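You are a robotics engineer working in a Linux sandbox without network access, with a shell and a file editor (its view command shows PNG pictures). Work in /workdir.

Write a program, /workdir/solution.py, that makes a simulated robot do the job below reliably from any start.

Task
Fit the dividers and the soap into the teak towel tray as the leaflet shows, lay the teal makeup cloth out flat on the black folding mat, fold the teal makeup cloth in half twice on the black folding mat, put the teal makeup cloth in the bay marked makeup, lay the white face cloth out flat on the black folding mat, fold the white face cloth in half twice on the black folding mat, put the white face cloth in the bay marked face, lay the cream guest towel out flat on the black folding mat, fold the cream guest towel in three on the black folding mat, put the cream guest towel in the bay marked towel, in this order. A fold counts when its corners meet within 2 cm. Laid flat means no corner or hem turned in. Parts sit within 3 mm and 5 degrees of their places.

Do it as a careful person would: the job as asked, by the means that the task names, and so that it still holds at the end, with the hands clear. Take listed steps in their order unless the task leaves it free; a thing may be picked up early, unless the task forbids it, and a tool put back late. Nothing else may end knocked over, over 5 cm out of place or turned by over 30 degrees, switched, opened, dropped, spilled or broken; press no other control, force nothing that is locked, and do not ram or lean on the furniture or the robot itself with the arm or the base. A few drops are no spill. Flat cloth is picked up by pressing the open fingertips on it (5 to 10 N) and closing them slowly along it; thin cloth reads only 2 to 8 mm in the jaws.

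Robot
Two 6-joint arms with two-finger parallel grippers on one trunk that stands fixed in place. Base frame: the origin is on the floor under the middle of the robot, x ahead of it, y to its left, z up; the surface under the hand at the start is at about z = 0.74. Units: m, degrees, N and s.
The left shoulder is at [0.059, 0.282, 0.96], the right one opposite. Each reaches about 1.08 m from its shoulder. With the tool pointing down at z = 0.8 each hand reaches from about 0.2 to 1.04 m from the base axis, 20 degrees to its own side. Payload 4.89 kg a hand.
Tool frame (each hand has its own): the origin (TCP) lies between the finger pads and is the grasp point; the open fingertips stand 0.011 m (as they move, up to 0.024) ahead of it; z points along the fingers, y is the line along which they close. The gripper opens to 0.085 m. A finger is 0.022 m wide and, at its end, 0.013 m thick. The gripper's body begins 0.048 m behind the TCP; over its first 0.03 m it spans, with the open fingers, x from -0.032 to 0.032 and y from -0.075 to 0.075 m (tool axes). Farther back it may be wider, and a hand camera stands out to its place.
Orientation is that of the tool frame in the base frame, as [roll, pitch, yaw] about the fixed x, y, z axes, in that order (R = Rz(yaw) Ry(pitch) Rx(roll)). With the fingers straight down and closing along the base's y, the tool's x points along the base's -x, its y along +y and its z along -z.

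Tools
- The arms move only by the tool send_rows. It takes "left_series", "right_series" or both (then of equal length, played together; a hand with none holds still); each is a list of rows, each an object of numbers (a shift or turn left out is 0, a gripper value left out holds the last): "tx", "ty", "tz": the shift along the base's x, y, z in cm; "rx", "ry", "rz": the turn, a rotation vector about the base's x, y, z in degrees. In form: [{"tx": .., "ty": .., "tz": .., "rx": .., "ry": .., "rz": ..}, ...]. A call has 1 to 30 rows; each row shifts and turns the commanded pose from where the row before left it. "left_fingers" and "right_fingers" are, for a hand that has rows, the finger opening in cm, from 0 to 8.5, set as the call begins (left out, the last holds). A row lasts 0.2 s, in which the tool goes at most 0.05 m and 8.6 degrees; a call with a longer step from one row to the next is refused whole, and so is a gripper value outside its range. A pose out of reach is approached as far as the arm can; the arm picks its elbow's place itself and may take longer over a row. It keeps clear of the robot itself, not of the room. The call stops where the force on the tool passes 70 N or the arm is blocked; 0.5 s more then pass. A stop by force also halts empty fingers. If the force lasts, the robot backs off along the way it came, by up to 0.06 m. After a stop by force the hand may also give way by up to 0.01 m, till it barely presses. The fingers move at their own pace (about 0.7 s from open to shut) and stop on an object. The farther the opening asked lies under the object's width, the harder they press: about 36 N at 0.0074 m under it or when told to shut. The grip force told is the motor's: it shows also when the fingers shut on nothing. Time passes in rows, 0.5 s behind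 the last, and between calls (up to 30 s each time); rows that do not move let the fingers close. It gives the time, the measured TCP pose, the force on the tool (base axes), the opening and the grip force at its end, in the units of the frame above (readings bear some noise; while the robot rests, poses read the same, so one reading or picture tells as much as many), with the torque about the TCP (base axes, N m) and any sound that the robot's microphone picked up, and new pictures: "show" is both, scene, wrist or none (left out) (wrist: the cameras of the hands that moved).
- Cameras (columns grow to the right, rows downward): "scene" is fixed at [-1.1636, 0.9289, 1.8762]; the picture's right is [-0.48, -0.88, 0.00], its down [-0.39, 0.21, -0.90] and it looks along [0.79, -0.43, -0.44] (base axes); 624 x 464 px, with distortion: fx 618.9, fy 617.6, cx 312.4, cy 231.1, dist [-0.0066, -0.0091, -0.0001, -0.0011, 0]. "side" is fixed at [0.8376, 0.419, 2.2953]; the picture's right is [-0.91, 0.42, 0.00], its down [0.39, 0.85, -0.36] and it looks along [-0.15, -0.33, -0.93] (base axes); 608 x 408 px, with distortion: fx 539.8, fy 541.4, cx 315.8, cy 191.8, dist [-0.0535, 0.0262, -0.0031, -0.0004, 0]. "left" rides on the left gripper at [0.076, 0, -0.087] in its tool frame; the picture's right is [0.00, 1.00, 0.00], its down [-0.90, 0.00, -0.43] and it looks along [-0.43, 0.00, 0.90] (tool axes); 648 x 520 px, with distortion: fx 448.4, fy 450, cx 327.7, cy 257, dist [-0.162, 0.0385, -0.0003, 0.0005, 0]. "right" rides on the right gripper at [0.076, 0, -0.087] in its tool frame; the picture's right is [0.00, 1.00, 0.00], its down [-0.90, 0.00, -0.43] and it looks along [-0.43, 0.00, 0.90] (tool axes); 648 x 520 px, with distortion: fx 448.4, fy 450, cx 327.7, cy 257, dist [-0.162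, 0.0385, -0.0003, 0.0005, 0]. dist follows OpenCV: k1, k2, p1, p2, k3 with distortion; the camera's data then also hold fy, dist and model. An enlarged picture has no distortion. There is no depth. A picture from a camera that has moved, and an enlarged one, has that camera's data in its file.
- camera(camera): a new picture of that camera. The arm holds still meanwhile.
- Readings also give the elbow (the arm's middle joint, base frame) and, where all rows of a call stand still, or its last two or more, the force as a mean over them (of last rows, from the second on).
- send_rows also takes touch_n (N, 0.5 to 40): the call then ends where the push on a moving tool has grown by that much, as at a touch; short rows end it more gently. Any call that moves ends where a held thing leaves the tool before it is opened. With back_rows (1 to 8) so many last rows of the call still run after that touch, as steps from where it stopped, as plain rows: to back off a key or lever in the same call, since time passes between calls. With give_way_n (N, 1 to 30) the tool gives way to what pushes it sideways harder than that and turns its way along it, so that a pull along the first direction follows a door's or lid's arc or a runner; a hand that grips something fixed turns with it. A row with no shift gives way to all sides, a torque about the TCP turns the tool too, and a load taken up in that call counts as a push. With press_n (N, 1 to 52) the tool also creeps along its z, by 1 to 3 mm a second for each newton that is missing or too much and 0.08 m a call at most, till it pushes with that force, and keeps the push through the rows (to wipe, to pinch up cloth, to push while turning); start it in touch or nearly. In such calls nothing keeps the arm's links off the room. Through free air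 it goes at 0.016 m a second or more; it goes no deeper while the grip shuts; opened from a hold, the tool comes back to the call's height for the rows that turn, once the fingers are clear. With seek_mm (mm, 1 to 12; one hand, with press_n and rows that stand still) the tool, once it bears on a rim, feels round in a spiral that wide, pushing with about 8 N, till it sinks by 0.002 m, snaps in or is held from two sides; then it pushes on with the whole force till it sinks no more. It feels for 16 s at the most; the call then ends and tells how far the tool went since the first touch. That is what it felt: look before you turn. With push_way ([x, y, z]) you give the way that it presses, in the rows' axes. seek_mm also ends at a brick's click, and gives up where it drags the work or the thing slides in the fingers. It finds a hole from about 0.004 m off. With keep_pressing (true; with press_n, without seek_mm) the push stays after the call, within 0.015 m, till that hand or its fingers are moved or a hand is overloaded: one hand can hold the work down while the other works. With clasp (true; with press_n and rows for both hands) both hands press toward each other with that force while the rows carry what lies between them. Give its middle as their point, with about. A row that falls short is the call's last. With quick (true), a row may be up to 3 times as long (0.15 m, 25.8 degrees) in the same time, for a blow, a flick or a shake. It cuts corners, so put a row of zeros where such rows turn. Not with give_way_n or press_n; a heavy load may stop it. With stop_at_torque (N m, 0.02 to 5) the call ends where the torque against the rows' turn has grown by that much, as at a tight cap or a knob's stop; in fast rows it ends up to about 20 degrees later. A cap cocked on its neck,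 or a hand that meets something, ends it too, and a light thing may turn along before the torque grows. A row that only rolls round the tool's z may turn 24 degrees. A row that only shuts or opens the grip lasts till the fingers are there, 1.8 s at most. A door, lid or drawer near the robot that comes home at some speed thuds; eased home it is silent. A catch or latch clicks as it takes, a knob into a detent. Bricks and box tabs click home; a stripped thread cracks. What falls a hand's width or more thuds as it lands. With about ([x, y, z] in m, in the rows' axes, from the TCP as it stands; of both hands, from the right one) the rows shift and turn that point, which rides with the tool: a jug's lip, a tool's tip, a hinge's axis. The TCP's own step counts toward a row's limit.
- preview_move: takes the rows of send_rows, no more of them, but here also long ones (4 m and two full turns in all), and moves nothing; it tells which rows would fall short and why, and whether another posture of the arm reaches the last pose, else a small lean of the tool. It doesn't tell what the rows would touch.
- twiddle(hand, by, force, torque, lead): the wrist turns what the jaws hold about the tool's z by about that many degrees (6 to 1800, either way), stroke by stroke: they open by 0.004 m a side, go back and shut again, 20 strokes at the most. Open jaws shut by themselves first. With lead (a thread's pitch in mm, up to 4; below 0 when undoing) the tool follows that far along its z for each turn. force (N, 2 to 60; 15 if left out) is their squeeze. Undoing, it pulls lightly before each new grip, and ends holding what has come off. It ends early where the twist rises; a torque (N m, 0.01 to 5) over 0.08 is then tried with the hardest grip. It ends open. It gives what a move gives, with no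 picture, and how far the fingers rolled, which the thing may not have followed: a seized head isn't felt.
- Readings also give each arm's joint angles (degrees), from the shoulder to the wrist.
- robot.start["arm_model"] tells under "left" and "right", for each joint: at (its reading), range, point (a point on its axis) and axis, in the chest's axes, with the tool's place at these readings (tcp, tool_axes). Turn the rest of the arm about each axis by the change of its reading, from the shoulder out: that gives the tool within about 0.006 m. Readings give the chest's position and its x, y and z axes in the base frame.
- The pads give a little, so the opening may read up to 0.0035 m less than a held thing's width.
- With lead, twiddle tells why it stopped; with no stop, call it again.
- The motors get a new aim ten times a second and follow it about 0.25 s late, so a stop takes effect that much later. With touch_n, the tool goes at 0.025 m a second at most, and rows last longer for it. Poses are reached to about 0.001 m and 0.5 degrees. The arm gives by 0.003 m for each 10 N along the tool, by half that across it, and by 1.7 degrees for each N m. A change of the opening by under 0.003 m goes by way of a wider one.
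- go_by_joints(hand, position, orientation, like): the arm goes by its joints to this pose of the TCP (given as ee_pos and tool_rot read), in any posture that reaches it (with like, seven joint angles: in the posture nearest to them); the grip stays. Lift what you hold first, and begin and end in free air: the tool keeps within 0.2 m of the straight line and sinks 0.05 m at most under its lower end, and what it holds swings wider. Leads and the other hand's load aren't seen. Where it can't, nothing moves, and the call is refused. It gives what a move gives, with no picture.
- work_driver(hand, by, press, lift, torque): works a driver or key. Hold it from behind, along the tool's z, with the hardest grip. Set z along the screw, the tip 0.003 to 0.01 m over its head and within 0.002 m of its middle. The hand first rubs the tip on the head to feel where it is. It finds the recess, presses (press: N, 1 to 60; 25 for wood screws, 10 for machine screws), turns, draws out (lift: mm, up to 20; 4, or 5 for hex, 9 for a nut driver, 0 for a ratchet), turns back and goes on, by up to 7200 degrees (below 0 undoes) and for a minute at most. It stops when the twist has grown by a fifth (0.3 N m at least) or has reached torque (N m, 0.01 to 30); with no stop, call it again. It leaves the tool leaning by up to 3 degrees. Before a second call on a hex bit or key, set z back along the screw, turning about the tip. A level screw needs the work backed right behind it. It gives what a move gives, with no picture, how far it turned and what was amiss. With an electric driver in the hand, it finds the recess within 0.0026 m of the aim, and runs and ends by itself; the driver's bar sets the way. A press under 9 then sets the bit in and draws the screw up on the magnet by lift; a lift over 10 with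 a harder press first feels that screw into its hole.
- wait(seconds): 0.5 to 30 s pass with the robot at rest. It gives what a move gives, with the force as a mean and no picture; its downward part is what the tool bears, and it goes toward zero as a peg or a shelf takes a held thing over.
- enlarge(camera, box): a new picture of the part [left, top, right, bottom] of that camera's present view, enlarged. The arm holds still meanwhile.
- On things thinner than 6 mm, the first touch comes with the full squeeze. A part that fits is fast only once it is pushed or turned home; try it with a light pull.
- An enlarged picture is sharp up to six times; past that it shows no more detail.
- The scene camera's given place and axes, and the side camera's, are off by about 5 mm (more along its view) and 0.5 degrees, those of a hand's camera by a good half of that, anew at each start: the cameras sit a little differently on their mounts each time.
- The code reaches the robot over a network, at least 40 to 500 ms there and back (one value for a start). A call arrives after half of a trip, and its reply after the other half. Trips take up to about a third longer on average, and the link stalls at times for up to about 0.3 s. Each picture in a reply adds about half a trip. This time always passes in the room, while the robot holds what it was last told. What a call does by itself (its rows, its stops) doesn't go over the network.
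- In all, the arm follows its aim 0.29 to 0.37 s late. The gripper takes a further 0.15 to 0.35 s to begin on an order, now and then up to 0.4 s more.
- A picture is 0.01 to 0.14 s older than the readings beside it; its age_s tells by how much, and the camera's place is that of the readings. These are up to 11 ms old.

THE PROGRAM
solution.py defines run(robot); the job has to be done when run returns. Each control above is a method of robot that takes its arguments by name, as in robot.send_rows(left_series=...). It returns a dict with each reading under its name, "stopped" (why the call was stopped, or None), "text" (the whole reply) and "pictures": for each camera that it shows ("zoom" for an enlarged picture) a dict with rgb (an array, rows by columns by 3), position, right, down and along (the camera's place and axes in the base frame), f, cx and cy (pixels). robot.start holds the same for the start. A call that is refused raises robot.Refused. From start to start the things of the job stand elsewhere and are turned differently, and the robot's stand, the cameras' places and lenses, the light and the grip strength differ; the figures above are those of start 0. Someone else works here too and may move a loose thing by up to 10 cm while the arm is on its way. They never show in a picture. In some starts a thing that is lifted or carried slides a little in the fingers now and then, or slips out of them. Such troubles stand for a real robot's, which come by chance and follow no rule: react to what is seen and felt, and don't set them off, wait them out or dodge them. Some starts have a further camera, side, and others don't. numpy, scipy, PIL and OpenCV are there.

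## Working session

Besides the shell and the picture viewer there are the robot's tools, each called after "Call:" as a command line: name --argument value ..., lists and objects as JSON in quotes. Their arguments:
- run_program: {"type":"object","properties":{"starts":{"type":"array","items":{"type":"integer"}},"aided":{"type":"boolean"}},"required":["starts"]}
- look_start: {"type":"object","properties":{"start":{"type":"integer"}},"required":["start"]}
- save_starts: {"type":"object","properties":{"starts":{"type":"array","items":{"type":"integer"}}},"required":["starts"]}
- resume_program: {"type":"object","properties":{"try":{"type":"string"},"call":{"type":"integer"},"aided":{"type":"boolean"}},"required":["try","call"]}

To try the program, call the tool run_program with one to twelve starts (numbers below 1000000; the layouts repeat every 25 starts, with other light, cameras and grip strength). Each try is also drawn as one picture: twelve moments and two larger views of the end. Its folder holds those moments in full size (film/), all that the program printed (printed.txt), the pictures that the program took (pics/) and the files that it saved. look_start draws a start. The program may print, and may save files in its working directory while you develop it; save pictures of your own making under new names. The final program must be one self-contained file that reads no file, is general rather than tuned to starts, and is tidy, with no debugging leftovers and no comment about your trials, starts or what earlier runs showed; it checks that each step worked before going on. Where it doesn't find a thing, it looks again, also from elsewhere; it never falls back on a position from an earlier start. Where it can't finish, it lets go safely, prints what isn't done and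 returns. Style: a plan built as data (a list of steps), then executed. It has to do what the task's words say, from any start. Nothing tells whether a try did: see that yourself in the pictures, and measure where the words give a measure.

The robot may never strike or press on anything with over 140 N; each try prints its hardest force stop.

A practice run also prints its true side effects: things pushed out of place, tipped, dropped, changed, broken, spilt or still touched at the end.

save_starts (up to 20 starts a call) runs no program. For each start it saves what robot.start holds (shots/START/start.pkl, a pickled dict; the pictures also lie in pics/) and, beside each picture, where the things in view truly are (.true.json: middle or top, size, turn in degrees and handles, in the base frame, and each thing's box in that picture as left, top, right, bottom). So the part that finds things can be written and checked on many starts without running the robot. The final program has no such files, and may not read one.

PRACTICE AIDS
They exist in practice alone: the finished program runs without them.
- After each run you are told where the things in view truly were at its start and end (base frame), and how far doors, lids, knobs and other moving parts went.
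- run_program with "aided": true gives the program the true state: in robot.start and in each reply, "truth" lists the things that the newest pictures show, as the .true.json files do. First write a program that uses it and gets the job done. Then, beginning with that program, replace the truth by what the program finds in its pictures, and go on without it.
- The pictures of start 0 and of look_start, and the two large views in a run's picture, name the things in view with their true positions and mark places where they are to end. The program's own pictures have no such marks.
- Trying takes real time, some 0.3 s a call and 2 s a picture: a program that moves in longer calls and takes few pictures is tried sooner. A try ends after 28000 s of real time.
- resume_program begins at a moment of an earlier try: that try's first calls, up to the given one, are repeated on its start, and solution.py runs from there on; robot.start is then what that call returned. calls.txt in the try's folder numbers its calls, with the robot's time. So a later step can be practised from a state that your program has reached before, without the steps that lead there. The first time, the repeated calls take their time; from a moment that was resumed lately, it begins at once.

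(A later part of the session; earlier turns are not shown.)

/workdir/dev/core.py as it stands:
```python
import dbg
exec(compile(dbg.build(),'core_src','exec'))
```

```bash
cd /workdir; cat dev/p1_motion.py; cat dev/p6_plan.py; cat dev/p3_eyes.py
```

```text
"""Fits the dividers and the soap into the towel tray, then lays flat, folds and puts away three cloths.

Everything is found with the hand cameras. The plan is a list of steps; each step checks its own result,
and one that fails is tried again, for a cloth from laying it flat."""

import contextlib
import itertools
from collections import Counter, namedtuple

import cv2
import numpy as np
from scipy import ndimage, optimize, spatial
from scipy.spatial.transform import Rotation

HANDS = ("left", "right")
SIDE = {"left": 1, "right": -1}
OTHER = {"left": "right", "right": "left"}

# The robot (m).
TIP = 0.024                                  # shut fingertips ahead of the TCP
WRIST = 0.242                                # wrist centre behind the TCP
ARM_LENGTH = 0.805                           # usable distance from shoulder to first wrist joint
LENS = np.array([0.076, 0.0, -0.087])        # hand camera in the tool frame
WIDE = 0.085
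TIME_LIMIT = 4000                            # s
LEANS = [s * t for t in (0, 2, 4, 6, 8, 10, 13, 16, 20, 24, 28, 32) for s in (1, -1)][1:]
FINGERS_DOWN = Rotation.from_euler("xyz", [180, 0, 180], degrees=True)


def note(*a):
    pass


def draw(*a, **k):
    pass


def snap(*a, **k):
    pass


class Trouble(Exception):
    """A move or a check went wrong; the step may be tried again."""


class Short(Trouble):
    """An arm did not get as far as it was told to."""


class Slipped(Trouble):
    """The robot felt what it held leave the fingers."""


class Undone(Trouble):
    """A cloth has lost its shape and has to be laid flat again."""


class Hopeless(Exception):
    """No further try is worth beginning."""


# ---------------------------------------------------------------- geometry

def unit(v):
    return np.asarray(v, float) / max(np.linalg.norm(v), 1e-9)


def heading(v):
    return np.degrees(np.arctan2(v[1], v[0]))


def way(angle):
    return np.array([np.cos(np.radians(angle)), np.sin(np.radians(angle))])


def across(v):
    return np.array([-v[1], v[0]])


def millimetres(lengths):
    return ", ".join(f"{1000 * length:.0f}" for length in lengths) + " mm"


def wrap(angle, period=360):
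    return (angle + period / 2) % period - period / 2


def pose(xy, z, yaw=0.0, lean=(0.0, 0.0)):
    """Fingertip point, turn about the vertical and the level way the fingers lean (degrees).

    At yaw 0 the jaws close along y and the camera is on the robot's side of the hand."""
    return np.array([xy[0], xy[1], z, yaw, lean[0], lean[1]], float)


def shifted(q, xy=(0.0, 0.0), z=0.0):
    return q + pose(xy, z)


def rotation_of(q):
    return (Rotation.from_rotvec([q[5], -q[4], 0], degrees=True)
            * Rotation.from_euler("z", q[3], degrees=True) * FINGERS_DOWN)


def tcp_of(q):
    return q[:3] - rotation_of(q).apply([0, 0, TIP])


def edge_drop(q):
    """How much lower than the fingertips' middle their edge stands when the hand leans."""
    return 0.011 * np.sin(np.radians(np.linalg.norm(q[4:])))


def drawn_back(opening):
    """How far the fingertips draw back when the jaws open that wide."""
    return 0.013 * (opening / WIDE) ** 2.5


def shoulder(hand):
    return np.array([0.06, 0.42 * SIDE[hand], 0.96])


def wrist_of(hand, q):
    """Wrist centre, second and first wrist joint, and the shoulder joint in the forearm's plane."""
    axis = rotation_of(q).apply([0, 0, 1])
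    wrist = q[:3] - (WRIST + TIP) * axis
    out = (wrist - shoulder(hand))[:2]
    turn = heading(out) + SIDE[hand] * np.degrees(np.arcsin(min(1, 0.134 / np.linalg.norm(out))))
    normal = np.append(across(way(turn)), 0)
    second = wrist - 0.1 * unit(np.cross(axis, normal))
    return wrist, second, second + 0.134 * SIDE[hand] * normal, shoulder(hand)


def arm_stretch(hand, q):
    first, root = wrist_of(hand, q)[2:]
    return np.linalg.norm(first - root)


def arm_spheres(hand, q):
    """Rows of (x, y, z, radius) that roughly fill the hand, its camera and plug, the wrist and the forearm."""
    wrist, second, first, root = wrist_of(hand, q)
    half = (first - root) / 2
    up = unit(np.cross(half, np.cross([0, 0, 1], half)))
    elbow = root + half + up * np.sqrt(max(0, 0.41 ** 2 - half @ half))
    x, y, z = rotation_of(q).as_matrix().T
    body = q[:3] - 0.09 * z
    links = [(q[:3] - 0.01 * z, body, 0.016), (body - 0.04 * y, body + 0.04 * y, 0.03), (body, wrist - 0.02 * z, 0.042),
             (body, tcp_of(q) + LENS[0] * x + LENS[2] * z, 0.028), (body - 0.034 * x, body - 0.034 * x - 0.05 * z, 0.016),
             (wrist, second, 0.055), (second, first, 0.055), (first, elbow, 0.05)]
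    return np.vstack([np.c_[np.linspace(a, b, 7), np.full(7, radius)] for a, b, radius in links])


def gap_between(a, b):
    return (spatial.distance.cdist(a[:, :3], b[:, :3]) - a[:, 3:] - b[:, 3]).min()


def arm_gap(poses):
    """The room left between the two arms."""
    return gap_between(*(arm_spheres(h, poses[h]) for h in HANDS))


def wrist_roll(hand, q):
    """The angle of the arm's last joint."""
    wrist, second = wrist_of(hand, q)[:2]
    return q[3] + wrap(heading(rotation_of(q).inv().apply(second - wrist)) - q[3])


def in_reach(hand, q, length=ARM_LENGTH):
    return arm_stretch(hand, q) < length and abs(wrist_roll(hand, q)) < 168


def leaned(hand, q, along=None, length=ARM_LENGTH):
    """The pose, leaned just far enough to be in reach (away from the shoulder, or along a line)."""
    out = unit(q[:2] - shoulder(hand)[:2])
    step = out if along is None else along * np.sign(along @ out)
    q = q.copy()
    for _ in range(45):
        if arm_stretch(hand, q) < length:
            break
        q[4:] += step
    return q


def paired(poses, lines=None, above=0.0):
    """Both poses, leaned as little as will keep them in reach and clear of each other.

    Each hand leans along its line only. The poses stay good that far above. None if no lean will do."""
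    def usable(h, q):
        return in_reach(h, q) and in_reach(h, shifted(q, z=above))

    if all(usable(h, q) for h, q in poses.items()) and arm_gap(poses) > 0.015:
        return poses
    apart = unit(poses["left"][:2] - poses["right"][:2])
    choices = []
    for h in HANDS:
        ways = [lines[h]] if lines else [apart, unit(poses[h][:2] - shoulder(h)[:2])]
        tried = [(t * t, poses[h] + pose((0, 0), 0, 0, t * w)) for w in ways for t in LEANS]
        choices.append([(cost, q, arm_spheres(h, q)) for cost, q in tried if usable(h, q)])
    for left, right in sorted(itertools.product(*choices), key=lambda pair: pair[0][0] + pair[1][0]):
        if gap_between(left[2], right[2]) > 0.015:
            return {"left": left[1], "right": right[1]}


# ---------------------------------------------------------------- moving

class Arms:
    """Moves both hands through fingertip poses and keeps the newest readings."""

    def __init__(self, robot):
        self.robot = robot
        self.reading = robot.start
        self.aim = {h: pose((0, 0), 0) for h in HANDS}
        for h in HANDS:
            self.aim[h] = self.measured(h)

    def call(self, name, **arguments):
        try:
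            reply = getattr(self.robot, name)(**arguments)
        except self.robot.Refused as refusal:
            raise Trouble(f"{name} was refused: {refusal}")
        if "left_ee_pos" in reply:
            self.reading = reply
        return reply

    def tool(self, hand):
        return (np.array(self.reading[hand + "_ee_pos"]),
                Rotation.from_euler("xyz", self.reading[hand + "_tool_rot"], degrees=True))

    def measured(self, hand):
        tcp, turn = self.tool(hand)
        axis = turn.apply([0, 0, 1])
        lean = unit(axis[:2]) * np.degrees(np.arccos(np.clip(-axis[2], -1, 1)))
        upright = Rotation.from_rotvec([-lean[1], lean[0], 0], degrees=True) * turn
        yaw = heading(-upright.apply([1, 0, 0]))
        yaw = self.aim[hand][3] + wrap(yaw - self.aim[hand][3])
        tip = tcp + TIP * axis
        return pose(tip, tip[2], yaw, lean)

    def check_time(self):
        if self.reading["time_s"] > TIME_LIMIT:
            raise Hopeless("the job has taken too long")

    def width(self, hand):
        return self.reading[hand + "_grip_width"]

    def grip(self, hand):
        return self.reading[hand + "_grasp_force"]

    def go(self, paths, speed=0.24, fingers=None, rest=0, **options):
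        """Takes each hand through its list of poses, in step. Returns whether a touch ended it."""
        paths = {h: np.atleast_2d(p) for h, p in paths.items()}
        still = {h: (p == self.aim[h]).all() for h, p in paths.items()}
        track = {h: [self.aim[h] if still[h] else self.measured(h)] for h in paths}
        for i in range(max(len(p) for p in paths.values())):
            legs = {h: (track[h][-1], p[min(i, len(p) - 1)]) for h, p in paths.items()}
            count = 1
            for a, b in legs.values():
                turn = np.hypot(b[3] - a[3], np.linalg.norm(b[4:] - a[4:]))
                length = np.linalg.norm(b[:3] - a[:3])
                count = max(count, turn / 8, length / (0.2 * speed),
                            (length + TIP * np.radians(np.linalg.norm(b[4:] - a[4:]))) / 0.049)
            for h, (a, b) in legs.items():
                track[h] += list(np.linspace(a, b, int(np.ceil(count)) + 1)[1:])
        for poses in track.values():
            poses += [poses[-1]] * rest
        total = len(next(iter(track.values()))) - 1
        size = int(np.ceil(total / np.ceil(total / 30)))
        for first in range(0, total, size):
            part = {h: poses[first:first + size + 1] for h, poses in track.items()}
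            arguments = {h + "_series": [row_between(a, b) for a, b in zip(p, p[1:])] for h, p in part.items()}
            arguments.update({h + "_fingers": round(100 * w, 2) for h, w in (fingers or {}).items() if first == 0})
            stopped = self.call("send_rows", **arguments, **options)["stopped"]
            astray = False
            for h, p in part.items():
                self.aim[h] = p[-1]
                now = self.measured(h)
                off = np.linalg.norm(now[:3] - p[-1][:3]) > 0.012 or np.abs(now[3:] - p[-1][3:]).max() > 4
                if stopped or off or "press_n" in options:
                    self.aim[h] = now
                astray |= off and "press_n" not in options
            if stopped and "as much as was asked" in stopped:
                return True
            if stopped:
                raise (Slipped if "left the tool" in stopped else Trouble)(stopped)
            if astray:
                snap("short", arguments)
                raise Short("an arm fell short of its aim")
        return False

    def travel(self, goals, **options):
        """A free move by the first route on which the arms keep clear of each other; tried higher up if it fails."""
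        end = {**self.aim, **goals}
        for rise in (0, 0.08, 0.16):
            now = dict(self.aim)
            high = {h: leaned(h, pose(q, min(q[2] + rise, 1.1), q[3])) for h, q in now.items()} if rise else now
            wide = [{h: shifted(q[h], (-0.04, 0.13 * SIDE[h])) for h in HANDS} for q in (high, end)]
            routes = [[end], [{**high, "left": end["left"]}, end], [{**high, "right": end["right"]}, end],
                      [wide[1], end], [*wide, end]]

            def room(route):
                return min(arm_gap({h: a[h] + t * (b[h] - a[h]) for h in HANDS})
                           for a, b in zip([high] + route, route) for t in np.linspace(0.1, 1, 8))

            route = next((r for r in routes if room(r) > 0.015 + rise / 2), None) or max(routes, key=room)
            try:
                return self.go({h: [stop[h] for stop in [high] * bool(rise) + route] for h in HANDS}, **options)
            except Short:
                if rise > 0.1:
                    raise

    def settle(self, hand, q):
        """Repeats a short move until the hand reads as standing just there."""
        for _ in range(4):
            self.go({hand: q + 1e-9 * (self.aim[hand] == q)}, speed=0.08, rest=1)
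            miss = self.measured(hand) - q
            note("settle", 1000 * miss[:3], miss[3:])
            if np.abs(miss[:3]).max() < 0.0005 and np.abs(miss[3:]).max() < 0.2:
                break

    def clear_away(self):
        """Opens the hands and lifts them, as far as they will go."""
        with contextlib.suppress(Trouble):
            self.stay(HANDS, fingers={h: min(WIDE, self.width(h) + 0.015) for h in HANDS})
        for h, q in list(self.aim.items()):
            with contextlib.suppress(Trouble):
                self.go({h: leaned(h, shifted(q, z=max(0, 0.9 - q[2])))})

    def stay(self, hands, rows=1, **options):
        return self.go({h: self.aim[h] for h in hands}, rest=rows - 1, **options)


def row_between(a, b):
    shift = 100 * (tcp_of(b) - tcp_of(a))
    turn = (rotation_of(b) * rotation_of(a).inv()).as_rotvec(degrees=True)
    return {k: round(float(v), 4) for k, v in zip(("tx", "ty", "tz", "rx", "ry", "rz"), (*shift, *turn))}



# ---------------------------------------------------------------- the plan

TRIES = 6

# A step's action takes its things and returns what it measured of the result.
Step = namedtuple("Step", "what action things", defaults=[()])


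def make_plan(eyes, trays, cloths):
    twice = [("in half", cloths.fold_in_half), ("in half again", cloths.fold_again)]
    in_three = [("in three", cloths.fold_in_three)]
    plan = [Step("find the mat and calibrate the hand cameras", eyes.calibrate)]
    plan += [Step(f"fit the {part.name}", trays.fit, (part,)) for part in (LONG, SHORT, SOAP)]
    for cloth, folds in ((TEAL, twice), (WHITE, twice), (CREAM, in_three)):
        plan += [Step(f"lay the {cloth.name} out flat", cloths.lay_flat, (cloth,)),
                 *(Step(f"fold the {cloth.name} {how}", fold, (cloth,)) for how, fold in folds),
                 Step(f"put the {cloth.name} in its bay", cloths.stow, (cloth,))]
    return plan + [Step("take the hands clear", eyes.park)]


def execute(plan, arms, recover):
    """Does the steps in their order and returns those that are left undone."""
    index, failures = 0, Counter()
    while index < len(plan) and max(failures.values(), default=0) < TRIES:
        step = plan[index]
        try:
            arms.check_time()
            result = step.action(*step.things)
            print(f"{arms.reading['time_s']:.0f} s, done: {step.what}" + (f" ({result})" if result else ""))
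            index += 1
        except Hopeless as reason:
            print(f"Stopping: {reason}")
            break
        except (Trouble, ValueError, IndexError) as trouble:
            print(f"{arms.reading['time_s']:.0f} s, failed: {step.what}: {trouble}")
            snap("failed", trouble)
            failures[index] += 1
            recover()
            if isinstance(trouble, Undone):
                index = [s.things for s in plan].index(step.things)
    return plan[index:]


def run(robot):
    arms = Arms(robot)
    eyes = Eyes(arms)
    trays = TrayWork(arms, eyes)
    cloths = ClothWork(arms, eyes, trays)
    snap("begin", arms, eyes, trays, cloths)
    left = execute(make_plan(eyes, trays, cloths), arms, cloths.recover)
    if left:
        cloths.recover()
        print("Not done: " + "; ".join(step.what for step in left))


MAT = 0.743
MAT_HALF = np.array([0.145, 0.19])
DARK_ON_BLUE = (0, -0.4, -0.6)
WOOD_ON_BLUE = (0.6, 0, -0.6)


def lookout(hand, target, distance, yaw=0.0, z=TABLE, slant=0.0):
    """The pose in reach from which the clear part of the hand's picture shows the target most steeply."""
    sight = np.array([-0.25, 0, 0.968])
    out = unit(np.asarray(target) - shoulder(hand)[:2])
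    for tilt in range(0, 60, 2):
        q = pose((0, 0), 0, yaw, tilt * out + (slant - 14.5) * way(yaw))
        turn = rotation_of(q)
        q[:3] = np.append(target, z) - turn.apply(distance * sight + LENS - (0, 0, TIP))
        if arm_stretch(hand, q) < ARM_LENGTH - 0.01:
            break
    return q


class Eyes:
    """The two hand cameras, and the mat by which they are calibrated."""

    def __init__(self, arms):
        self.arms = arms
        self.mounts = {h: np.zeros(6) for h in HANDS}
        self.mat = np.array([0.6, 0.0])

    def parked(self, hand, *busy):
        """A pose beside the mat and beside the places where the other hand will be busy."""
        aside = max(SIDE[hand] * xy[1] for xy in (self.mat, *busy)) + 0.42
        return pose((max(self.mat[0] - 0.2, 0.4), SIDE[hand] * min(aside, 0.75)), 1.02, -60 * SIDE[hand])

    def park(self):
        self.arms.travel({h: self.parked(h) for h in HANDS})

    def take(self, hand):
        return View(self.arms.call("camera", camera=hand)["pictures"][hand], self.mounts[hand])

    def view(self, hand, target, *how):
        self.arms.travel({hand: lookout(hand, target, *how), OTHER[hand]: self.parked(OTHER[hand], target)},
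                         fingers={hand: WIDE})
        return self.take(hand)

    def find_mat(self):
        targets = [(0.55, 0.0), (0.6, -0.25), (0.6, 0.3)]
        for _ in range(7):
            target = targets.pop(0)
            targets.append(target)
            chart = Chart(self.view("left" if target[1] > -0.02 else "right", target, 0.62), target, (0.36, 0.52), MAT, 0.003)
            score, middle, yaw = best_place(chart, ringed(is_mat(chart), MAT_HALF), range(-12, 13, 3))
            note("mat", score, middle, yaw)
            if score > 0.7 and chart.seen[chart.box(middle, MAT_HALF + 0.02, yaw)].all():
                return Box(middle, yaw, MAT_HALF, TABLE, MAT)
            if score > 0.55 and np.linalg.norm(middle - target) > 0.02:
                targets.insert(0, middle - (0.02, 0))
        raise Trouble("the mat is not in sight")

    def calibrate(self):
        """Finds the mat, and from several views of its edges how each camera sits on its hand."""
        mat = self.find_mat()
        self.mat = mat.middle
        shots = [(h, self.mat + (-0.03, aside * SIDE[h]), distance, yaw * SIDE[h]) for h in HANDS
                 for aside, distance, yaw in ((-0.09, 0.48, 35), (0.13, 0.40, -15), (0.14, 0.46, -100))]
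        views = [self.view(*shot) for shot in shots]
        mat.fit(views, DARK_ON_BLUE, (0.016, 0.006, 0.003, 0.002), [self.mounts[shot[0]] for shot in shots])
        note("calibrated", mat.middle, mat.yaw, mat.support, np.median(np.abs(mat.gaps)), [1000 * m for m in self.mounts.values()])
        if mat.support < 0.5:
            raise Trouble("the mat's edges don't agree between the views")
        self.mat = mat.middle
```

```bash
cd /workdir; cat dev/p2_vision.py; cat dev/driver.txt; cat dev/driver023.txt
```

```text
# ---------------------------------------------------------------- seeing

TABLE = 0.74

# Hand-camera pixels that the open fingers and the gripper cover, as parts of the picture's size.
GRIPPER_SHADOW = [[(0, 0.76), (0.10, 0.68), (0.19, 0.58), (0.29, 0.58), (0.30, 0.72), (0.24, 0.96), (0, 1)],
                  [(1, 0.76), (0.91, 0.68), (0.82, 0.58), (0.72, 0.58), (0.70, 0.72), (0.77, 0.96), (1, 1)],
                  [(0, 0.95), (1, 0.95), (1, 1), (0, 1)]]


class View:
    """One picture with its camera. Colours are (brightness, red, blue) logs against the table's."""

    def __init__(self, picture, mount=np.zeros(6)):
        self.rgb = picture["rgb"]
        self.told = (np.array(picture["position"], float),
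                     Rotation.from_matrix([picture["right"], picture["down"], picture["along"]]))
        self.place, self.axes = self.camera(mount)
        self.focal = np.array([picture["f"], picture.get("fy", picture["f"])], float)
        self.centre = np.array([picture["cx"], picture["cy"]], float)
        self.dist = np.array(picture.get("dist", np.zeros(5)), float)
        self.size = np.array(self.rgb.shape[1::-1])
        hidden = np.zeros(self.rgb.shape[:2], np.uint8)
        for outline in GRIPPER_SHADOW:
            cv2.fillPoly(hidden, [(np.array(outline) * self.size).astype(np.int32)], 1)
        self.clear = hidden == 0
        smooth = log_colours(cv2.GaussianBlur(self.rgb.astype(np.float32), (0, 0), 3))[self.clear]
        smooth = smooth[smooth[:, 0] > np.log(35)]
        table = np.median(smooth[smooth[:, 2] >= np.quantile(smooth[:, 2], 0.85)], axis=0)
        table = np.median(smooth[np.abs(smooth - table)[:, 1:].max(1) < 0.045], axis=0)
        self.colour = log_colours(cv2.GaussianBlur(self.rgb.astype(np.float32), (0, 0), 0.7)) - table

    def camera(self, mount):
        """The camera's place and axes, corrected by a shift and a turn on its mount."""
        place, turn = self.told
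        return place + turn.inv().apply(mount[:3]), (Rotation.from_rotvec(mount[3:]) * turn).as_matrix()

    def pixels(self, points):
        local = (np.asarray(points, float) - self.place) @ self.axes.T
        x, y = np.moveaxis(local[..., :2] / np.maximum(local[..., 2:], 1e-3), -1, 0)
        k1, k2, p1, p2, k3 = self.dist
        r = np.minimum(x * x + y * y, 2.0)
        gain = 1 + r * (k1 + r * (k2 + r * k3))
        bent = np.stack([x * gain + 2 * p1 * x * y + p2 * (r + 2 * x * x),
                         y * gain + p1 * (r + 2 * y * y) + 2 * p2 * x * y], -1)
        return bent * self.focal + self.centre

    def sample(self, points):
        """Colours at a grid of points in space, and whether each is in clear view."""
        uv = self.pixels(points).astype(np.float32)
        colour = cv2.remap(self.colour, uv, None, cv2.INTER_LINEAR)
        return colour, cv2.remap(self.clear.astype(np.uint8), uv, None, cv2.INTER_NEAREST) > 0

    def edges(self, points, outward, contrast, reach):
        """Where the contrast falls most steeply near each point: which points have such an edge, and its rays."""
        steps = np.linspace(-reach - 0.002, reach + 0.002, 2 * int((reach + 0.002) / 0.00025) + 1)
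        lines = points[:, None] + steps[:, None] * outward[:, None]
        shade = cv2.remap(self.rgb.astype(np.float32) @ np.float32(contrast), self.pixels(lines).astype(np.float32),
                          None, cv2.INTER_CUBIC)
        pixel = np.linalg.norm(points.mean(0) - self.place) / self.focal[0]
        fall = -ndimage.gaussian_filter1d(shade, max(2, 0.9 * pixel / 0.00025), axis=1, order=1)
        best = 6 + fall[:, 6:-6].argmax(1)
        before, peak, after = (fall[np.arange(len(points)), best + k] for k in (-1, 0, 1))
        offset = steps[best] + 0.00025 * np.clip((after - before) / (4 * peak - 2 * before - 2 * after + 1e-9), -1, 1)
        good = self.sample(lines)[1].all(1) & (peak * pixel / 0.00025 > 3.5) & (peak >= np.maximum(before, after))
        return good, ((points + offset[:, None] * outward - self.place) @ self.axes.T)[good]


def log_colours(rgb):
    r, g, b = np.moveaxis(np.log(rgb + 2), -1, 0)
    return np.stack([g, r - g, b - g], -1)


class Chart:
    """A view redrawn from straight above on a level plane: rows run along x, columns along y."""

    def __init__(self, view, middle, half, z, cell=0.001):
        self.cell = cell
        self.origin = np.asarray(middle, float) - half
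        rows, columns = (2 * np.asarray(half) / cell).astype(int)
        self.xy = self.origin + cell * np.moveaxis(np.mgrid[:rows, :columns], 0, -1)
        colour, self.seen = view.sample(np.dstack([self.xy, np.full((rows, columns), z)]))
        self.light, self.red, self.blue = np.moveaxis(colour, -1, 0)

    def box(self, middle, half, yaw=0.0):
        d = self.xy - middle
        return (np.abs(d @ way(yaw)) < half[0]) & (np.abs(d @ way(yaw + 90)) < half[1])

    def blobs(self, mask, least, trim=0.003, bridge=0.003):
        """The mask's filled patches of at least that area, the largest first."""
        mask = (mask & self.seen).astype(np.uint8)
        for operation, size in ((cv2.MORPH_OPEN, trim), (cv2.MORPH_CLOSE, bridge)):
            n = int(size / self.cell) | 1
            mask = cv2.morphologyEx(mask, operation, cv2.getStructuringElement(cv2.MORPH_ELLIPSE, (n, n)))
        contours = cv2.findContours(mask, cv2.RETR_EXTERNAL, cv2.CHAIN_APPROX_NONE)[0]
        found = [Blob(self, c) for c in contours if cv2.contourArea(c) * self.cell ** 2 > least]
        return sorted(found, key=lambda blob: -blob.area)


class Blob:
    """A patch on a chart; its outline runs anticlockwise as seen from above."""

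    def __init__(self, chart, contour):
        self.chart = chart
        self.mask = cv2.drawContours(np.zeros(chart.seen.shape, np.uint8), [contour], -1, 1, -1) > 0
        self.area = self.mask.sum() * chart.cell ** 2
        self.middle = chart.xy[self.mask].mean(0)
        points = chart.origin + chart.cell * contour[:, 0, ::-1]
        if cv2.contourArea(points.astype(np.float32), True) < 0:
            points = points[::-1]
        points = ndimage.gaussian_filter1d(points, 1.0, axis=0, mode="wrap")
        ring = np.vstack([points, points[:1]])
        walked = np.append(0, np.cumsum(np.linalg.norm(np.diff(ring, axis=0), axis=1)))
        marks = np.arange(0, walked[-1], 0.001)
        self.outline = np.stack([np.interp(marks, walked, ring[:, k]) for k in (0, 1)], -1)
        self.whole = not (self.mask & ~ndimage.binary_erosion(chart.seen, iterations=3)).any()

    def depths(self):
        """How far inside the outline each cell of the chart lies."""
        return ndimage.distance_transform_edt(self.mask) * self.chart.cell

    def deepest_edge(self, places, reach=0.042):
        """How far inside the outline, near those places, the edge of an upper layer shows as a thin dark line."""
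        xx, yy, xy = (ndimage.gaussian_filter(self.chart.light, 1.2, order=o) for o in ((2, 0), (0, 2), (1, 1)))
        dark = (xx + yy) / 2 + np.hypot((xx - yy) / 2, xy)
        lines = ndimage.label((dark > 0.014) & self.mask, np.ones((3, 3)))[0]
        sizes = np.bincount(lines.ravel())
        near = np.linalg.norm(self.chart.xy[..., None, :] - places, axis=-1).min(-1) < reach
        return self.depths()[near & (lines > 0) & (sizes[lines] > 30)].max(initial=0)

    def angles(self, span):
        """The outline's inner angle at each of its points, between the points so many millimetres to either side."""
        ahead, behind = (np.roll(self.outline, shift, 0) - self.outline for shift in (-span, span))
        return (heading(behind.T) - heading(ahead.T)) % 360

    def exit(self, start, direction):
        """The last point of the outline on a line through the start."""
        near = self.outline[np.abs((self.outline - start) @ across(direction)) < 0.004]
        return start + direction * ((near - start) @ direction).max(initial=0)

    def rectangle(self):
        """Corners of the tightest rectangle round the patch, anticlockwise."""
        corners = cv2.boxPoints(cv2.minAreaRect((1000 * self.outline).astype(np.float32))) / 1000
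        return corners.astype(float)[np.argsort([heading(c - corners.mean(0)) for c in corners])]


def is_wood(c):
    return (c.red > 0.17) & (c.red - c.blue > 0.47)


def is_tray(c):
    """The tray's wood, also where it gleams, and its labels."""
    return (c.red > 0.26) | (c.blue < -0.42) | ((c.red > 0.2) & (c.light < 0))


def is_teal(c):
    return (c.red < -0.06) & (c.red + c.blue < -0.2)


def is_pale(c):
    return (c.red > 0.07) & (c.red < 0.36) & (c.blue < -0.08) & (c.light - 1.5 * c.blue > 0.25)


def yellowish(c, margin):
    core = ndimage.binary_opening(is_pale(c) & (cv2.GaussianBlur(c.blue, (0, 0), 2) < -0.205), iterations=7)
    return ndimage.binary_dilation(core, iterations=margin)


def is_white(c):
    return is_pale(c) & ~yellowish(c, 6)


def is_cream(c):
    return is_pale(c) & (c.blue > -0.6) & yellowish(c, 25)


def stretch_of(outline, first, last):
    return np.roll(outline, -first, 0)[:(last - first) % len(outline) + 1]


class Line:
    """The straight line through a stretch of outline, but for that part of it at either end."""

    def __init__(self, points, skip=0.1):
        cut = int(skip * len(points))
        middle = points[cut:len(points) - cut].mean(0)
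        along = np.linalg.svd(points[cut:len(points) - cut] - middle, full_matrices=False)[2][0]
        self.along = along * np.sign(along @ (points[-1] - points[0]))
        self.start, self.end = (middle + self.along * ((p - middle) @ self.along) for p in (points[0], points[-1]))
        self.length = np.linalg.norm(self.end - self.start)
        self.bend = np.ptp((points - middle) @ across(self.along))

    def meet(self, other):
        normal = across(other.along)
        return self.end + self.along * ((other.start - self.end) @ normal) / (self.along @ normal or 1e-9)


class Corner:
    """Where two straight sides of an outline meet, and how far short of that point the outline stays."""

    def __init__(self, outline, before, after):
        self.before, self.after = before, after
        self.angle = 180 - wrap(heading(after.along) - heading(before.along))
        self.point = before.meet(after)
        if np.linalg.norm(outline - self.point, axis=1).min() > 0.026 or not 55 < self.angle < 135:
            self.point = (before.end + after.start) / 2
        gaps = np.linalg.norm(outline - self.point, axis=1)
        self.index, self.blunt = gaps.argmin(), gaps.min()
        self.squareness = (np.exp(-((self.angle - 90) / 19) ** 2) * min(1, min(before.length, after.length) / 0.055)
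                           * np.interp(self.blunt, (0.005, 0.025), (1, 0.6)))


def corners_of(blob):
    """The outward corners between the straight sides of a patch's outline, in order."""
    outline = blob.outline
    rough = cv2.approxPolyDP((1000 * outline).astype(np.float32), 2, True)[:, 0] / 1000
    marks = sorted(set(spatial.distance.cdist(rough, outline).argmin(1)))
    while len(marks) > 3:
        joined = [Line(stretch_of(outline, a, b)) for a, b in zip(np.roll(marks, 1), np.roll(marks, -1))]
        bends = [line.bend / (0.004 + 0.025 * line.length) for line in joined]
        if min(bends) > 1:
            break
        del marks[np.argmin(bends)]
    sides = [Line(stretch_of(outline, a, b)) for a, b in zip(marks, np.roll(marks, -1))]
    sides = [side for side in sides if side.length > 0.036]
    corners = [Corner(outline, a, b) for a, b in zip(sides, sides[1:] + sides[:1]) if np.linalg.norm(a.end - b.start) < 0.055]
    return [corner for corner in corners if corner.angle < 155]


def tips_of(blob, span=20):
    """The points at which a patch's outline juts out: each with the way inward and its angle."""
    p, angle = blob.outline, blob.angles(span)
    inward = np.roll(p, -span, 0) + np.roll(p, span, 0) - 2 * p
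    sharpest = ndimage.minimum_filter1d(angle, 2 * span - 5, mode="wrap")
    return [(p[i], unit(inward[i]), angle[i]) for i in np.flatnonzero((angle == sharpest) & (angle < 160))]


def flanks_of(blob):
    """The points of a patch's outline that lie farthest to either side of its length, given as tips are."""
    offsets = blob.outline - blob.middle
    aside = np.linalg.svd(offsets, full_matrices=False)[2][1]
    return [(blob.outline[np.argmax(offsets @ out - 0.1 * np.abs(offsets @ across(out)))], -out, 90) for out in (aside, -aside)]


class Box:
    """An upright box: its middle and turn on the table, its half sizes and the heights of its foot and top."""

    def __init__(self, middle, yaw, half, foot, top):
        self.middle, self.yaw, self.half, self.foot, self.top = np.array(middle, float), yaw, np.array(half), foot, top
        self.support = 0.0

    def at(self, along, aside=0.0):
        return self.middle + along * way(self.yaw) + aside * way(self.yaw + 90)

    def distance(self, xy):
        local = np.array([way(self.yaw), way(self.yaw + 90)]) @ (xy - self.middle)
        return np.linalg.norm(np.maximum(np.abs(local) - self.half, 0))

    def silhouette(self, eye):
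        """Points on the outline that the box shows to a camera, and the side that each belongs to."""
        points, sides = [], []
        for side in range(4):
            out, reach, span = way(self.yaw + 90 * side), self.half[side % 2], self.half[1 - side % 2]
            z = self.foot if (eye[:2] - self.middle) @ out > reach else self.top
            for t in np.linspace(-1, 1, max(8, int(span / 0.003))) * (0.95 * span - 0.0015):
                points.append([*(self.middle + reach * out + t * across(out)), z])
                sides.append(side)
        return np.array(points), np.array(sides)

    def fit(self, views, contrast, reaches=(0.01, 0.004, 0.002), mounts=None):
        """Moves the box onto the edges that the views show.

        With mounts, one for each view, these are corrected too. Sets support: the part of the outline found."""
        free = [] if mounts is None else list({id(m): m for m in mounts}.values())
        for reach in reaches:
            found, total = [], 0
            for view in views:
                points, sides = self.silhouette(view.place)
                outward = np.c_[way(self.yaw + 90 * sides).T, np.zeros(len(sides))]
                good, rays = view.edges(points, outward, contrast, reach)
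                found.append((rays, points[good, 2], sides[good]))
                total += view.sample(points[None])[1].sum()

            def misses(values):
                for k, mount in enumerate(free):
                    mount[:] = values[3 + 6 * k:9 + 6 * k] / 1000
                gaps = [(values[:3] - guess[:3]) / 100, values[3:] / 10]
                for k, (view, (rays, z, sides)) in enumerate(zip(views, found)):
                    if free:
                        view.place, view.axes = view.camera(mounts[k])
                    sight = rays @ view.axes
                    xy = view.place[:2] + sight[:, :2] * ((z - view.place[2]) / sight[:, 2])[:, None]
                    out = way(values[2] + 90 * sides).T
                    gaps.append(((1000 * xy - values[:2]) * out).sum(1) - 1000 * self.half[sides % 2])
                return np.concatenate(gaps)

            guess = np.concatenate([1000 * self.middle, [self.yaw], *(1000 * m for m in free)])
            values = optimize.least_squares(misses, guess, loss="cauchy", f_scale=200 * reach, max_nfev=40).x
            self.gaps = misses(values)[len(values):]
            self.middle, self.yaw = values[:2] / 1000, values[2]
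        self.support = (np.abs(self.gaps) < 1.2).sum() / max(total, 1)
        sides = np.concatenate([sides for _, _, sides in found])
        for side in (0, 1):
            ahead, behind = (self.gaps[sides == side + k] for k in (0, 2))
            if min(len(ahead), len(behind)) > 2:
                self.middle += way(self.yaw + 90 * side) * (np.median(ahead) - np.median(behind)) / 2000
        return self


def best_place(chart, pattern, yaws, allowed=True):
    """Where a pattern suits the chart best: its score, middle and turn.

    The pattern lists masks, each with the half sizes of the rectangle it should fill and of a hole in that."""
    size = int(max(np.linalg.norm(outer) for _, outer, _ in pattern) / chart.cell) + 1
    xy = chart.cell * np.moveaxis(np.mgrid[-size:size + 1, -size:size + 1], 0, -1)
    best = (-1.0, None, None)
    for yaw in yaws:
        local = np.abs(xy @ np.array([way(yaw), way(yaw + 90)]).T)
        score = 0
        for mask, outer, hole in pattern:
            part = np.float32((local < outer).all(-1) & ~(local < hole).all(-1))
            score += cv2.filter2D(np.where(chart.seen, mask, np.float32(0.5)), -1, part / part.sum(),
                                  borderType=cv2.BORDER_CONSTANT)
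        score = ndimage.uniform_filter(score, 3) * allowed / len(pattern)
        index = np.unravel_index(score.argmax(), score.shape)
        if score[index] > best[0]:
            best = (float(score[index]), chart.xy[index], float(yaw))
    return best


def ringed(mask, half, gap=0.0):
    """The pattern of a rectangle of that mask with none of it round about."""
    return [(mask, half, 0), (~mask, np.add(half, gap + 0.01), np.add(half, gap))]


def is_mat(c):
    return (c.light < 0.05) & (np.abs(c.red - 0.12) < 0.07) & (np.abs(c.blue + 0.1) < 0.07)
import sys,os; sys.path.insert(0,'/workdir/dev')
import core,dbg,numpy as np,traceback
def run(robot):
    spy=dbg.Spy(robot); dbg.hook(core,spy); n=dbg.layout(); k=[n]
    core.TIME_LIMIT=1850; S={}
    def say(*a): print(*[str(x)[:90] for x in a]) if 'failed' in a[0] or 'Stop' in a[0] or 'hands clear' in a[0][:40] else 0; spy.say('P',*a)
    core.print=say
    def snap(tag,*args):
        if tag is None: dbg.TAG[0]=args[0]; return
        if tag=='begin': S['a'],S['e'],S['t'],S['c']=args; return
        if tag=='failed':
            if not isinstance(args[0],core.Trouble): spy.say('EXC',traceback.format_exc())
            return
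    core.snap=snap
    W=core.ClothWork; half,lay,carry=W.fold_in_half,W.lay_flat,W.carry_to_bay; G=core.GENTLE
    def fold(w,cloth): dbg.TAG[0]='flat'; return half(w,cloth)
    def flat(w,cloth): dbg.TAG[0]='heap'; spy.say('CLOTH',cloth.name); return lay(w,cloth)
    def stow(w,cloth):
        k[0]+=1; core.GENTLE=G if k[0]%3 else core.FIRM; spy.say('VAR',{'gentle':len(core.GENTLE)}); return carry(w,cloth)
    W.fold_in_half,W.lay_flat,W.carry_to_bay=fold,flat,stow
    dbg.guarded(spy,lambda: core.run(spy))
import sys,os; sys.path.insert(0,'/workdir/dev')
import core,dbg,numpy as np,traceback
STARTS=[0,1,2,3,4,6,7,9,11,14,15,19]
VAR=[dict(FOLD_BRUSH=0.012),dict(FOLD_BRUSH=0.0105),dict(FOLD_BRUSH=0.008),dict(FOLD_BRUSH=0.0115),dict(FOLD_BRUSH=0.010)]
def run(robot):
    spy=dbg.Spy(robot); dbg.hook(core,spy); n=dbg.layout(); k=[2*STARTS.index(n) if n in STARTS else n]
    core.TIME_LIMIT=1300; S={}
    def say(*a): print(*[str(x)[:60] for x in a]) if 'failed' in a[0] or 'Stop' in a[0] else 0; spy.say('P',*a)
    core.print=say
    def scene(tag,p,half=0.14):
        c=spy.start['pictures']['scene']; d=np.asarray(p)-c['position']; z=d@c['along']
        u,v=c['cx']+c['f']*(d@c['right'])/z,c['cy']+c['f']*(d@c['down'])/z; r=max(c['f']*half/z,20); H,W=c['rgb'].shape[:2]
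        box=[int(max(0,u-r)),int(max(0,v-r*0.8)),int(min(W,u+r)),int(min(H,v+r*0.8))]
        try: spy.save(spy.enlarge(camera='scene',box=box)['pictures']['zoom']['rgb'],'Z'+tag)
        except Exception as x: spy.say('nozoom',repr(x)[:80])
    def snap(tag,*args):
        if tag is None: dbg.TAG[0]=args[0]; return
        if tag=='begin': S['a'],S['e'],S['t'],S['c']=args; S['c'].dice=np.random.default_rng(n); return
        if tag=='failed':
            if not isinstance(args[0],core.Trouble): spy.say('EXC',traceback.format_exc())
            return
        if os.environ.get('FAKE'): return
        e=S['e']
        if tag=='corner':
            sheet,j=args; p=sheet.corners[j]; h='left' if p[1]>0 else 'right'; out=core.unit(p-sheet.middle)
            yaw=core.wrap(core.heading(out)+90,180)
            try:
                v=e.view(h,p,0.2,yaw,core.MAT,45); u,w=v.pixels(np.append(p-0.012*out,core.MAT+0.004)).astype(int)
                spy.save(np.ascontiguousarray(v.rgb[max(0,w-60):w+60,max(0,u-75):u+75]),'corner')
            except Exception as x: spy.say('noinspect',x)
        if tag=='inspect' and dbg.TAG[0]!='pick' and args[0] is not core.CREAM:
            h=S['c'].better_hand
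            try: spy.save(e.view(h,args[1]-(0.02,0),0.24,-40*core.SIDE[h],core.MAT,40).rgb,'inspect')
            except core.Trouble as x: spy.say('noinspect',x)
    core.snap=snap
    W=core.ClothWork; half,lay,look=W.fold_in_half,W.lay_flat,W.look
    def fold(w,cloth):
        v=VAR[k[0]%len(VAR)]; k[0]+=1; core.__dict__.update(v); spy.say('VAR',v); dbg.TAG[0]='flat'; return half(w,cloth)
    def flat(w,cloth): dbg.TAG[0]='heap'; spy.say('CLOTH',cloth.name); return lay(w,cloth)
    def lk(w,*a): S['blob']=look(w,*a); return S['blob']
    W.fold_in_half,W.lay_flat,W.look=fold,flat,lk
    def lenient(f,bay=False):
        def g(w,cloth):
            try: return f(w,cloth)
            except core.Undone as x:
                spy.say('REJECT',x)
                if bay: w.stowed.append(cloth); return
                s=core.Sheet(S['blob'])
                if not s.measures(cloth.folded if f.__name__=='seen_folded' else (0.246,0.123),0.03): raise
                return s
        return g
    W.seen_halved,W.seen_folded,W.check_bay=lenient(W.seen_halved),lenient(W.seen_folded),lenient(W.check_bay,True)
    plan=core.make_plan
    def mk(*a):
        p=plan(*a)
        return p[:4]+p[12:15]+p[4:12]+p[15:] if STARTS.index(n)%3==0 else p
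    core.make_plan=mk
    fit=core.TrayWork.fit
    core.TrayWork.fit=lambda t,p: t.find_tray() if p is core.SOAP else fit(t,p)
    dbg.guarded(spy,lambda: core.run(spy))
```

```bash
cd /workdir; cat /tmp/g3.py; echo ------; cat /tmp/h6.py; echo -----; cat /tmp/h1.py; echo ----; cat /tmp/h2.py; echo -----; cat dev/dbg.py; ls runs | tail -5; nproc
```

```text
import sys,glob,os,re,pickle,numpy as np
sys.path.insert(0,'/workdir/dev')
import core,dbg
from core import *
pre=sys.argv[1]; S=lambda d:int(d.split('start')[-1].split('_')[0]); out=[]
for d in sorted(glob.glob(f'/workdir/runs/{pre}_*'),key=S):
    n=0; var=''; pm=dbg.picmap(d); cam=0
    for l in open(d+'/log.txt'):
        w=l.split()
        if w and w[0].isdigit():
            n=int(w[0])
            if w[1]=='camera': cam=n
        elif l.startswith('# VAR'): var=','.join(re.findall(r': ([\d.]+)',l)).replace('0.0','')
        elif l.startswith('# CLOTH'): cur=w[2]
        elif l.startswith('# calibrated'): v=[float(x) for x in re.findall(r'-?\d+\.?\d*(?:e-?\d+)?',l)]; mat=np.array(v[:2]); mounts={'left':np.array(v[5:11])/1000,'right':np.array(v[11:17])/1000}
        elif l.startswith('# tray'): tr=[float(x) for x in re.findall(r'-?[\d.]+(?:e-?\d+)?',l)[1:4]]
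        elif l.startswith(('# FOLDED','# BAY','# ONCE','# OVER')):
            f=glob.glob(f'{d}/d*_c{cam}_*.jpg'); f=[x for x in f if '_Z' not in x]
            if f and cam in pm:
                tag=f[0].split('_')[-1][:-4]; off=np.array([float(x) for x in l.split('[')[-1].strip(' ]\n').split()])/1000
                out.append(dict(s=S(d),n=cam,var=var,cloth=cur,kind=w[1],tag=tag,pic=pm[cam],mount=mounts['left' if 'left' in pm[cam] else 'right'],mat=mat,tray=tr,off=off,line=l.strip()))
pickle.dump(out,open(f'/tmp/folds{pre}.pkl','wb')); print(len(out))
------
import sys,pickle,re,numpy as np
sys.path[:0]=['/workdir/dev','/tmp']
import core,dbg
from core import *
from PIL import Image,ImageDraw
A=pickle.load(open(f'/tmp/folds{sys.argv[1]}.pkl','rb'))
rows=[(it,next(x for x in A[i::-1] if x['kind']=='OVER')) for i,it in enumerate(A) if it['kind']=='FOLDED' and it['tag'] in('fold2','slid')]
print(len(rows)); rows=rows[int(sys.argv[2]):int(sys.argv[3])]
w,h=330,220; W=Image.new('RGB',(w*6,h*((len(rows)+5)//6)))
for i,(it,ov) in enumerate(rows):
    v=View(dbg.load(it['pic']),it['mount']); c=Chart(v,it['mat']+it['off']-(0.025,0),(0.0535,0.08),0.748,0.0004)
    g=c.light-ndimage.gaussian_filter(c.light,10); c.light=c.light+2*g+(0.15 if it['cloth']=='teal' else -0.1)
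    off=float(it['line'].split(']')[-2].split('[')[0])
    im=Image.fromarray(dbg.chart_rgb(c)).resize((w,h),Image.LANCZOS); D=ImageDraw.Draw(im); D.text((3,3),f"s{it['s']} c{it['n']} off{1000*off:.0f} "+re.sub(r'\.\d*','',ov['line'].split(']')[0][7:]),fill=(255,0,0) if off>0.02 else (0,0,255)); D.line((5,h-8,5+w*20/160,h-8),fill=(255,0,255),width=3); W.paste(im,(i%6*w,i//6*h))
W.save('/workdir/v/a.png'); print(W.size)
-----
import sys,pickle,re,numpy as np
sys.path[:0]=['/workdir/dev','/tmp']
import core,dbg
from core import *
from PIL import Image,ImageDraw
from f4 import CL
A=pickle.load(open(f'/tmp/folds{sys.argv[1]}.pkl','rb'))
rows=[it for it in A if it['kind']=='OVER' and it['tag']==sys.argv[2]]
print(len(rows)); rows=rows[int(sys.argv[3]):int(sys.argv[4])]
S=250; W=Image.new('RGB',(S*8,S*((len(rows)+7)//8)))
for i,it in enumerate(rows):
    v=View(dbg.load(it['pic']),it['mount']); c=Chart(v,it['mat']+it['off'],(0.095,0.095),0.748,0.0005)
    g=c.light-ndimage.gaussian_filter(c.light,10); c.light=c.light+2*g+(0.6 if it['cloth']=='teal' else -0.1)
    im=Image.fromarray(dbg.chart_rgb(c)).resize((S,S),Image.LANCZOS); D=ImageDraw.Draw(im); D.text((3,3),f"s{it['s']} c{it['n']} "+re.sub(r'\.\d*','',it['line'].split(']')[0][7:]),fill=(255,255,0)); D.line((5,S-8,5+S*20/190,S-8),fill=(255,0,255),width=3); W.paste(im,(i%8*S,i//8*S))
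W.save('/workdir/v/a.png'); print(W.size)
----
import sys,glob,re,numpy as np
S=lambda d:int(d.split('start')[-1].split('_')[0])
for d in sorted(glob.glob(f'/workdir/runs/{sys.argv[1]}_*'),key=S):
    L=open(d+'/log.txt').read().split('\n'); var=''
    for i,l in enumerate(L):
        if l.startswith('# CLOTH'): cur=l.split()[2][0]
        if l.startswith('# VAR') and 'gentle' not in l: var=','.join(re.findall(r': ([\d.]+)',l)).replace('0.0','')
        if l.startswith('# again'):
            lean=[float(x) for x in re.findall(r'-?\d+\.?\d*(?:e-?\d+)?',l.split('array')[1])]
            out=[]; j=i+1
            while j<len(L) and not L[j].startswith(('# OVER','# FOLDED','# P')):
                m=re.search(r'([LR]) \[([-\d.,]+)\] \[([-\d,]+)\] F\[([-\d.,]+)\] w([\d.]+) g([-\d.]+)',L[j])
                if m: out.append((L[j],m[1],eval(m[2]),eval(m[4]),float(m[5]),float(m[6])))
                j+=1
            k=[n for n,o in enumerate(out) if re.search(r"fingers': (np.float64\()?5.0\b",o[0])]
            if not k: continue
            k=k[-1]; sc=[o for o in out[:k] if 'press_n' in o[0]]
            print(S(d),cur,out[k][0].split()[0],var,out[k][1],f'lean{np.hypot(*lean[1:3]):.0f}',' '.join(f'{o[4]*1000:.0f}/{o[5]:.0f}' for o in sc[2:]),f'| held {out[k-1][4]*1000:.1f} F{out[k-1][3][0]:.0f},{out[k-1][3][2]:.0f} brushF{out[k+1][3][0]:.0f},{out[k+1][3][2]:.0f}',re.sub(r'\.\d*','',L[j].split(']')[0][2:])[:26])
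-----
"""dev-only logging and pictures"""
import time, pickle, os, sys, numpy as np, cv2, json
from PIL import Image
def build(parts=None):
    import glob
    src=''.join(open(f).read() for f in sorted(glob.glob('/workdir/dev/p[0-9]*_*.py')))
    return src
def load(f):
    if f.endswith('.pkl'): return pickle.load(open(f,'rb'))
    p=json.load(open(f[:-4]+'.json')); p={k:(np.array(v) if isinstance(v,list) else v) for k,v in p.items()}
    p['rgb']=np.array(Image.open(f).convert('RGB')); return p
def chart_rgb(c):
    g=c.light+4.7; im=np.exp(np.stack([g+c.red-0.16,g,g+c.blue+0.16],-1)); im[~c.seen]=0
    return np.ascontiguousarray(np.clip(im,0,255).astype(np.uint8))
def px(c,xy): return tuple(int(v) for v in np.round((np.asarray(xy)[:2]-c.origin)/c.cell)[::-1])
class Spy:
    def __init__(s,robot):
        s._r=robot; s.start=robot.start; s.Refused=robot.Refused; s.n=0; s.f=open('log.txt','w'); s.truth={}; s.k=0; s.t=0
        s._t(robot.start); s.t0=time.time()
    def _t(s,r):
        for t in r.get('truth') or []: s.truth[t['name']]=t
    def say(s,*a):
        with np.printoptions(precision=3,suppress=True,linewidth=200): print('#',*a,file=s.f,flush=True)
    def save(s,im,tag):
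        s.k+=1; Image.fromarray(im).save(f'd{s.k:03d}_c{s.n}_{tag}.jpg',quality=88)
    def __getattr__(s,name):
        def f(**k):
            t=time.time(); r=getattr(s._r,name)(**k); s.n+=1; s._t(r)
            if 'time_s' in r and 'left_ee_pos' in r:
                s.t=r['time_s']
                hs=[h for h in('left','right') if h+'_series' in k or k.get('hand')==h]
                note=' '.join(l for l in r['text'].split('\n') if not l.startswith(('time_s','left','right','chest','head')))
                if 'as much as was asked' in note: note='TOUCH'
                o={a:b for a,b in k.items() if 'series' not in a}
                print(s.n,f"t={r['time_s']} ({time.time()-t:.0f})",len(k.get('left_series',k.get('right_series',[]))),o or '',*[f"{h[0].upper()} {r[h+'_ee_pos']} {[round(v) for v in r[h+'_tool_rot']]} F{r[h+'_force']} w{r[h+'_grip_width']} g{r[h+'_grasp_force']}".replace(', ',',') for h in hs],note[:300],file=s.f,flush=True)
            else: print(s.n,name,k if name!='preview_move' else r['text'],file=s.f,flush=True)
            return r
        return f
TAG=['v']; LIMIT=[1e9]
def hook(core,spy):
    core.note=spy.say
    def draw(c,b,cloth=None,marks=(),tag=None):
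        spy.save(render(core,c,b,cloth,marks),tag or TAG[0])
    core.draw=draw
def render(core,c,b,cloth=None,marks=()):
    im=chart_rgb(c)
    if b is not None:
        cv2.polylines(im,[np.array([px(c,p) for p in b.outline])],True,(255,0,0),1)
        if cloth is not None:
            for k in core.corners_of(b):
                cv2.putText(im,f'{k.angle:.0f}',px(c,k.point),0,0.5,(255,255,0),1); cv2.circle(im,px(c,k.point),2,(255,255,0),-1)
            for h in core.hems_of(b,cloth)[:1]: cv2.line(im,px(c,h.start),px(c,h.end),(0,255,0) if h.full else (0,128,255),2)
    for m in marks: cv2.circle(im,px(c,m),4,(255,0,255),-1)
    return im

def guarded(spy,f):
    import traceback
    try: f()
    except Exception as e:
        spy.say('EXC',traceback.format_exc()); print('EXC',repr(e)[:200])
def keep(name,views):
    pickle.dump([(v.rgb,v.told,v.place,v.axes,v.focal,v.centre,v.dist) for v in views],open(name+'.pkl','wb'))
def views(core,f):
    out=[]
    for rgb,told,place,axes,focal,centre,dist in pickle.load(open(f,'rb')):
        v=core.View(dict(rgb=rgb,position=place,right=axes[0],down=axes[1],along=axes[2],f=focal[0],fy=focal[1],cx=centre[0],cy=centre[1],dist=dist)); out.append(v)
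    return out
def layout():
    return int(os.getcwd().split('start')[-1].split('_')[0])
def count():
    n=int(open('/tmp/counter').read()); open('/tmp/counter','w').write(str(n+1)); return n
def snaps(core,spy,a,e):
    def scene(tag,p,half=0.14):
        c=spy.start['pictures']['scene']; d=np.asarray(p)-c['position']; z=d@c['along']
        u,v=c['cx']+c['f']*(d@c['right'])/z,c['cy']+c['f']*(d@c['down'])/z; r=max(c['f']*half/z,20); H,W=c['rgb'].shape[:2]
        box=[int(max(0,u-r)),int(max(0,v-r*0.8)),int(min(W,u+r)),int(min(H,v+r*0.8))]
        try: spy.save(spy.enlarge(camera='scene',box=box)['pictures']['zoom']['rgb'],'Z'+tag)
        except Exception as x: spy.say('nozoom',repr(x)[:80])
    def snap(tag,*args):
        if tag is None: TAG[0]=args[0]; return
        if tag=='time':
            if spy.t>LIMIT[0]: raise TimeoutError('time')
            return
        if os.environ.get('FAKE'): return
        if tag=='truth':
            spy.say('TRUTH',[{k:v for k,v in t.items() if k!='box'} for n,t in spy.truth.items() if n in args or 'bay' in n]); return
        if tag=='short':
            try: spy.say('PREVIEW',spy._r.preview_move(**{k:v for k,v in args[0].items() if 'series' in k})['text'][:500].replace('\n',' '))
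            except Exception as x: spy.say('nopreview',repr(x)[:80])
            return
        if tag=='hang' and TAG[0]!='fold1': return
        if tag=='inspect':
            mid,d=args; h='left' if mid[1]>0 else 'right'
            try: spy.save(e.view(h,mid,0.27,float(np.clip(core.heading(-d),-135,135)),core.MAT,52).rgb,'inspect')
            except core.Trouble as x: spy.say('noinspect',x)
        elif tag=='bay':
            bay,cloth=args; v=e.view('right',bay,0.36,0,core.TRAY_FLOOR); c=core.Chart(v,bay,(0.24,0.36),core.TRAY_FLOOR+0.004)
            b=c.blobs(cloth.colour(c)&c.box(bay,cloth.bay_half+0.01),0.003); spy.save(render(core,c,b[0] if b else None),'bay'); scene('bay',np.append(bay,0.75),0.11 if cloth is not core.CREAM else 0.16)
        else:
            hs=[h for h in core.HANDS if a.aim[h][2]<0.99] or ['right']
            if tag=='open' and TAG[0]!='fold1': return
            scene(tag,np.mean([a.aim[h][:3] for h in hs],0)-(0,0,0.03 if 'hang' in tag else 0),0.17 if tag=='hang3' else 0.13)
            h=hs[0] if len(hs)==1 else 'right' if e.mat[1]<0.03 else 'left'
            if tag in('open','hang3'): spy.save(spy.camera(camera=h)['pictures'][h]['rgb'],'W'+tag)
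    core.snap=snap
def picmap(d):
    import glob
    fs=[f for f in sorted(glob.glob(d+'/pics/*.png'),key=lambda f:int(os.path.basename(f).split('_')[0])) if f.endswith(('_left.png','_right.png')) and not os.path.basename(f).startswith('000')]
    ns=[int(l.split()[0]) for l in open(d+'/log.txt') if len(l.split())>1 and l.split()[1]=='camera']
    return dict(zip(ns,fs))
024_start43
024_start45
024_start46
024_start47
024_start48
2
```

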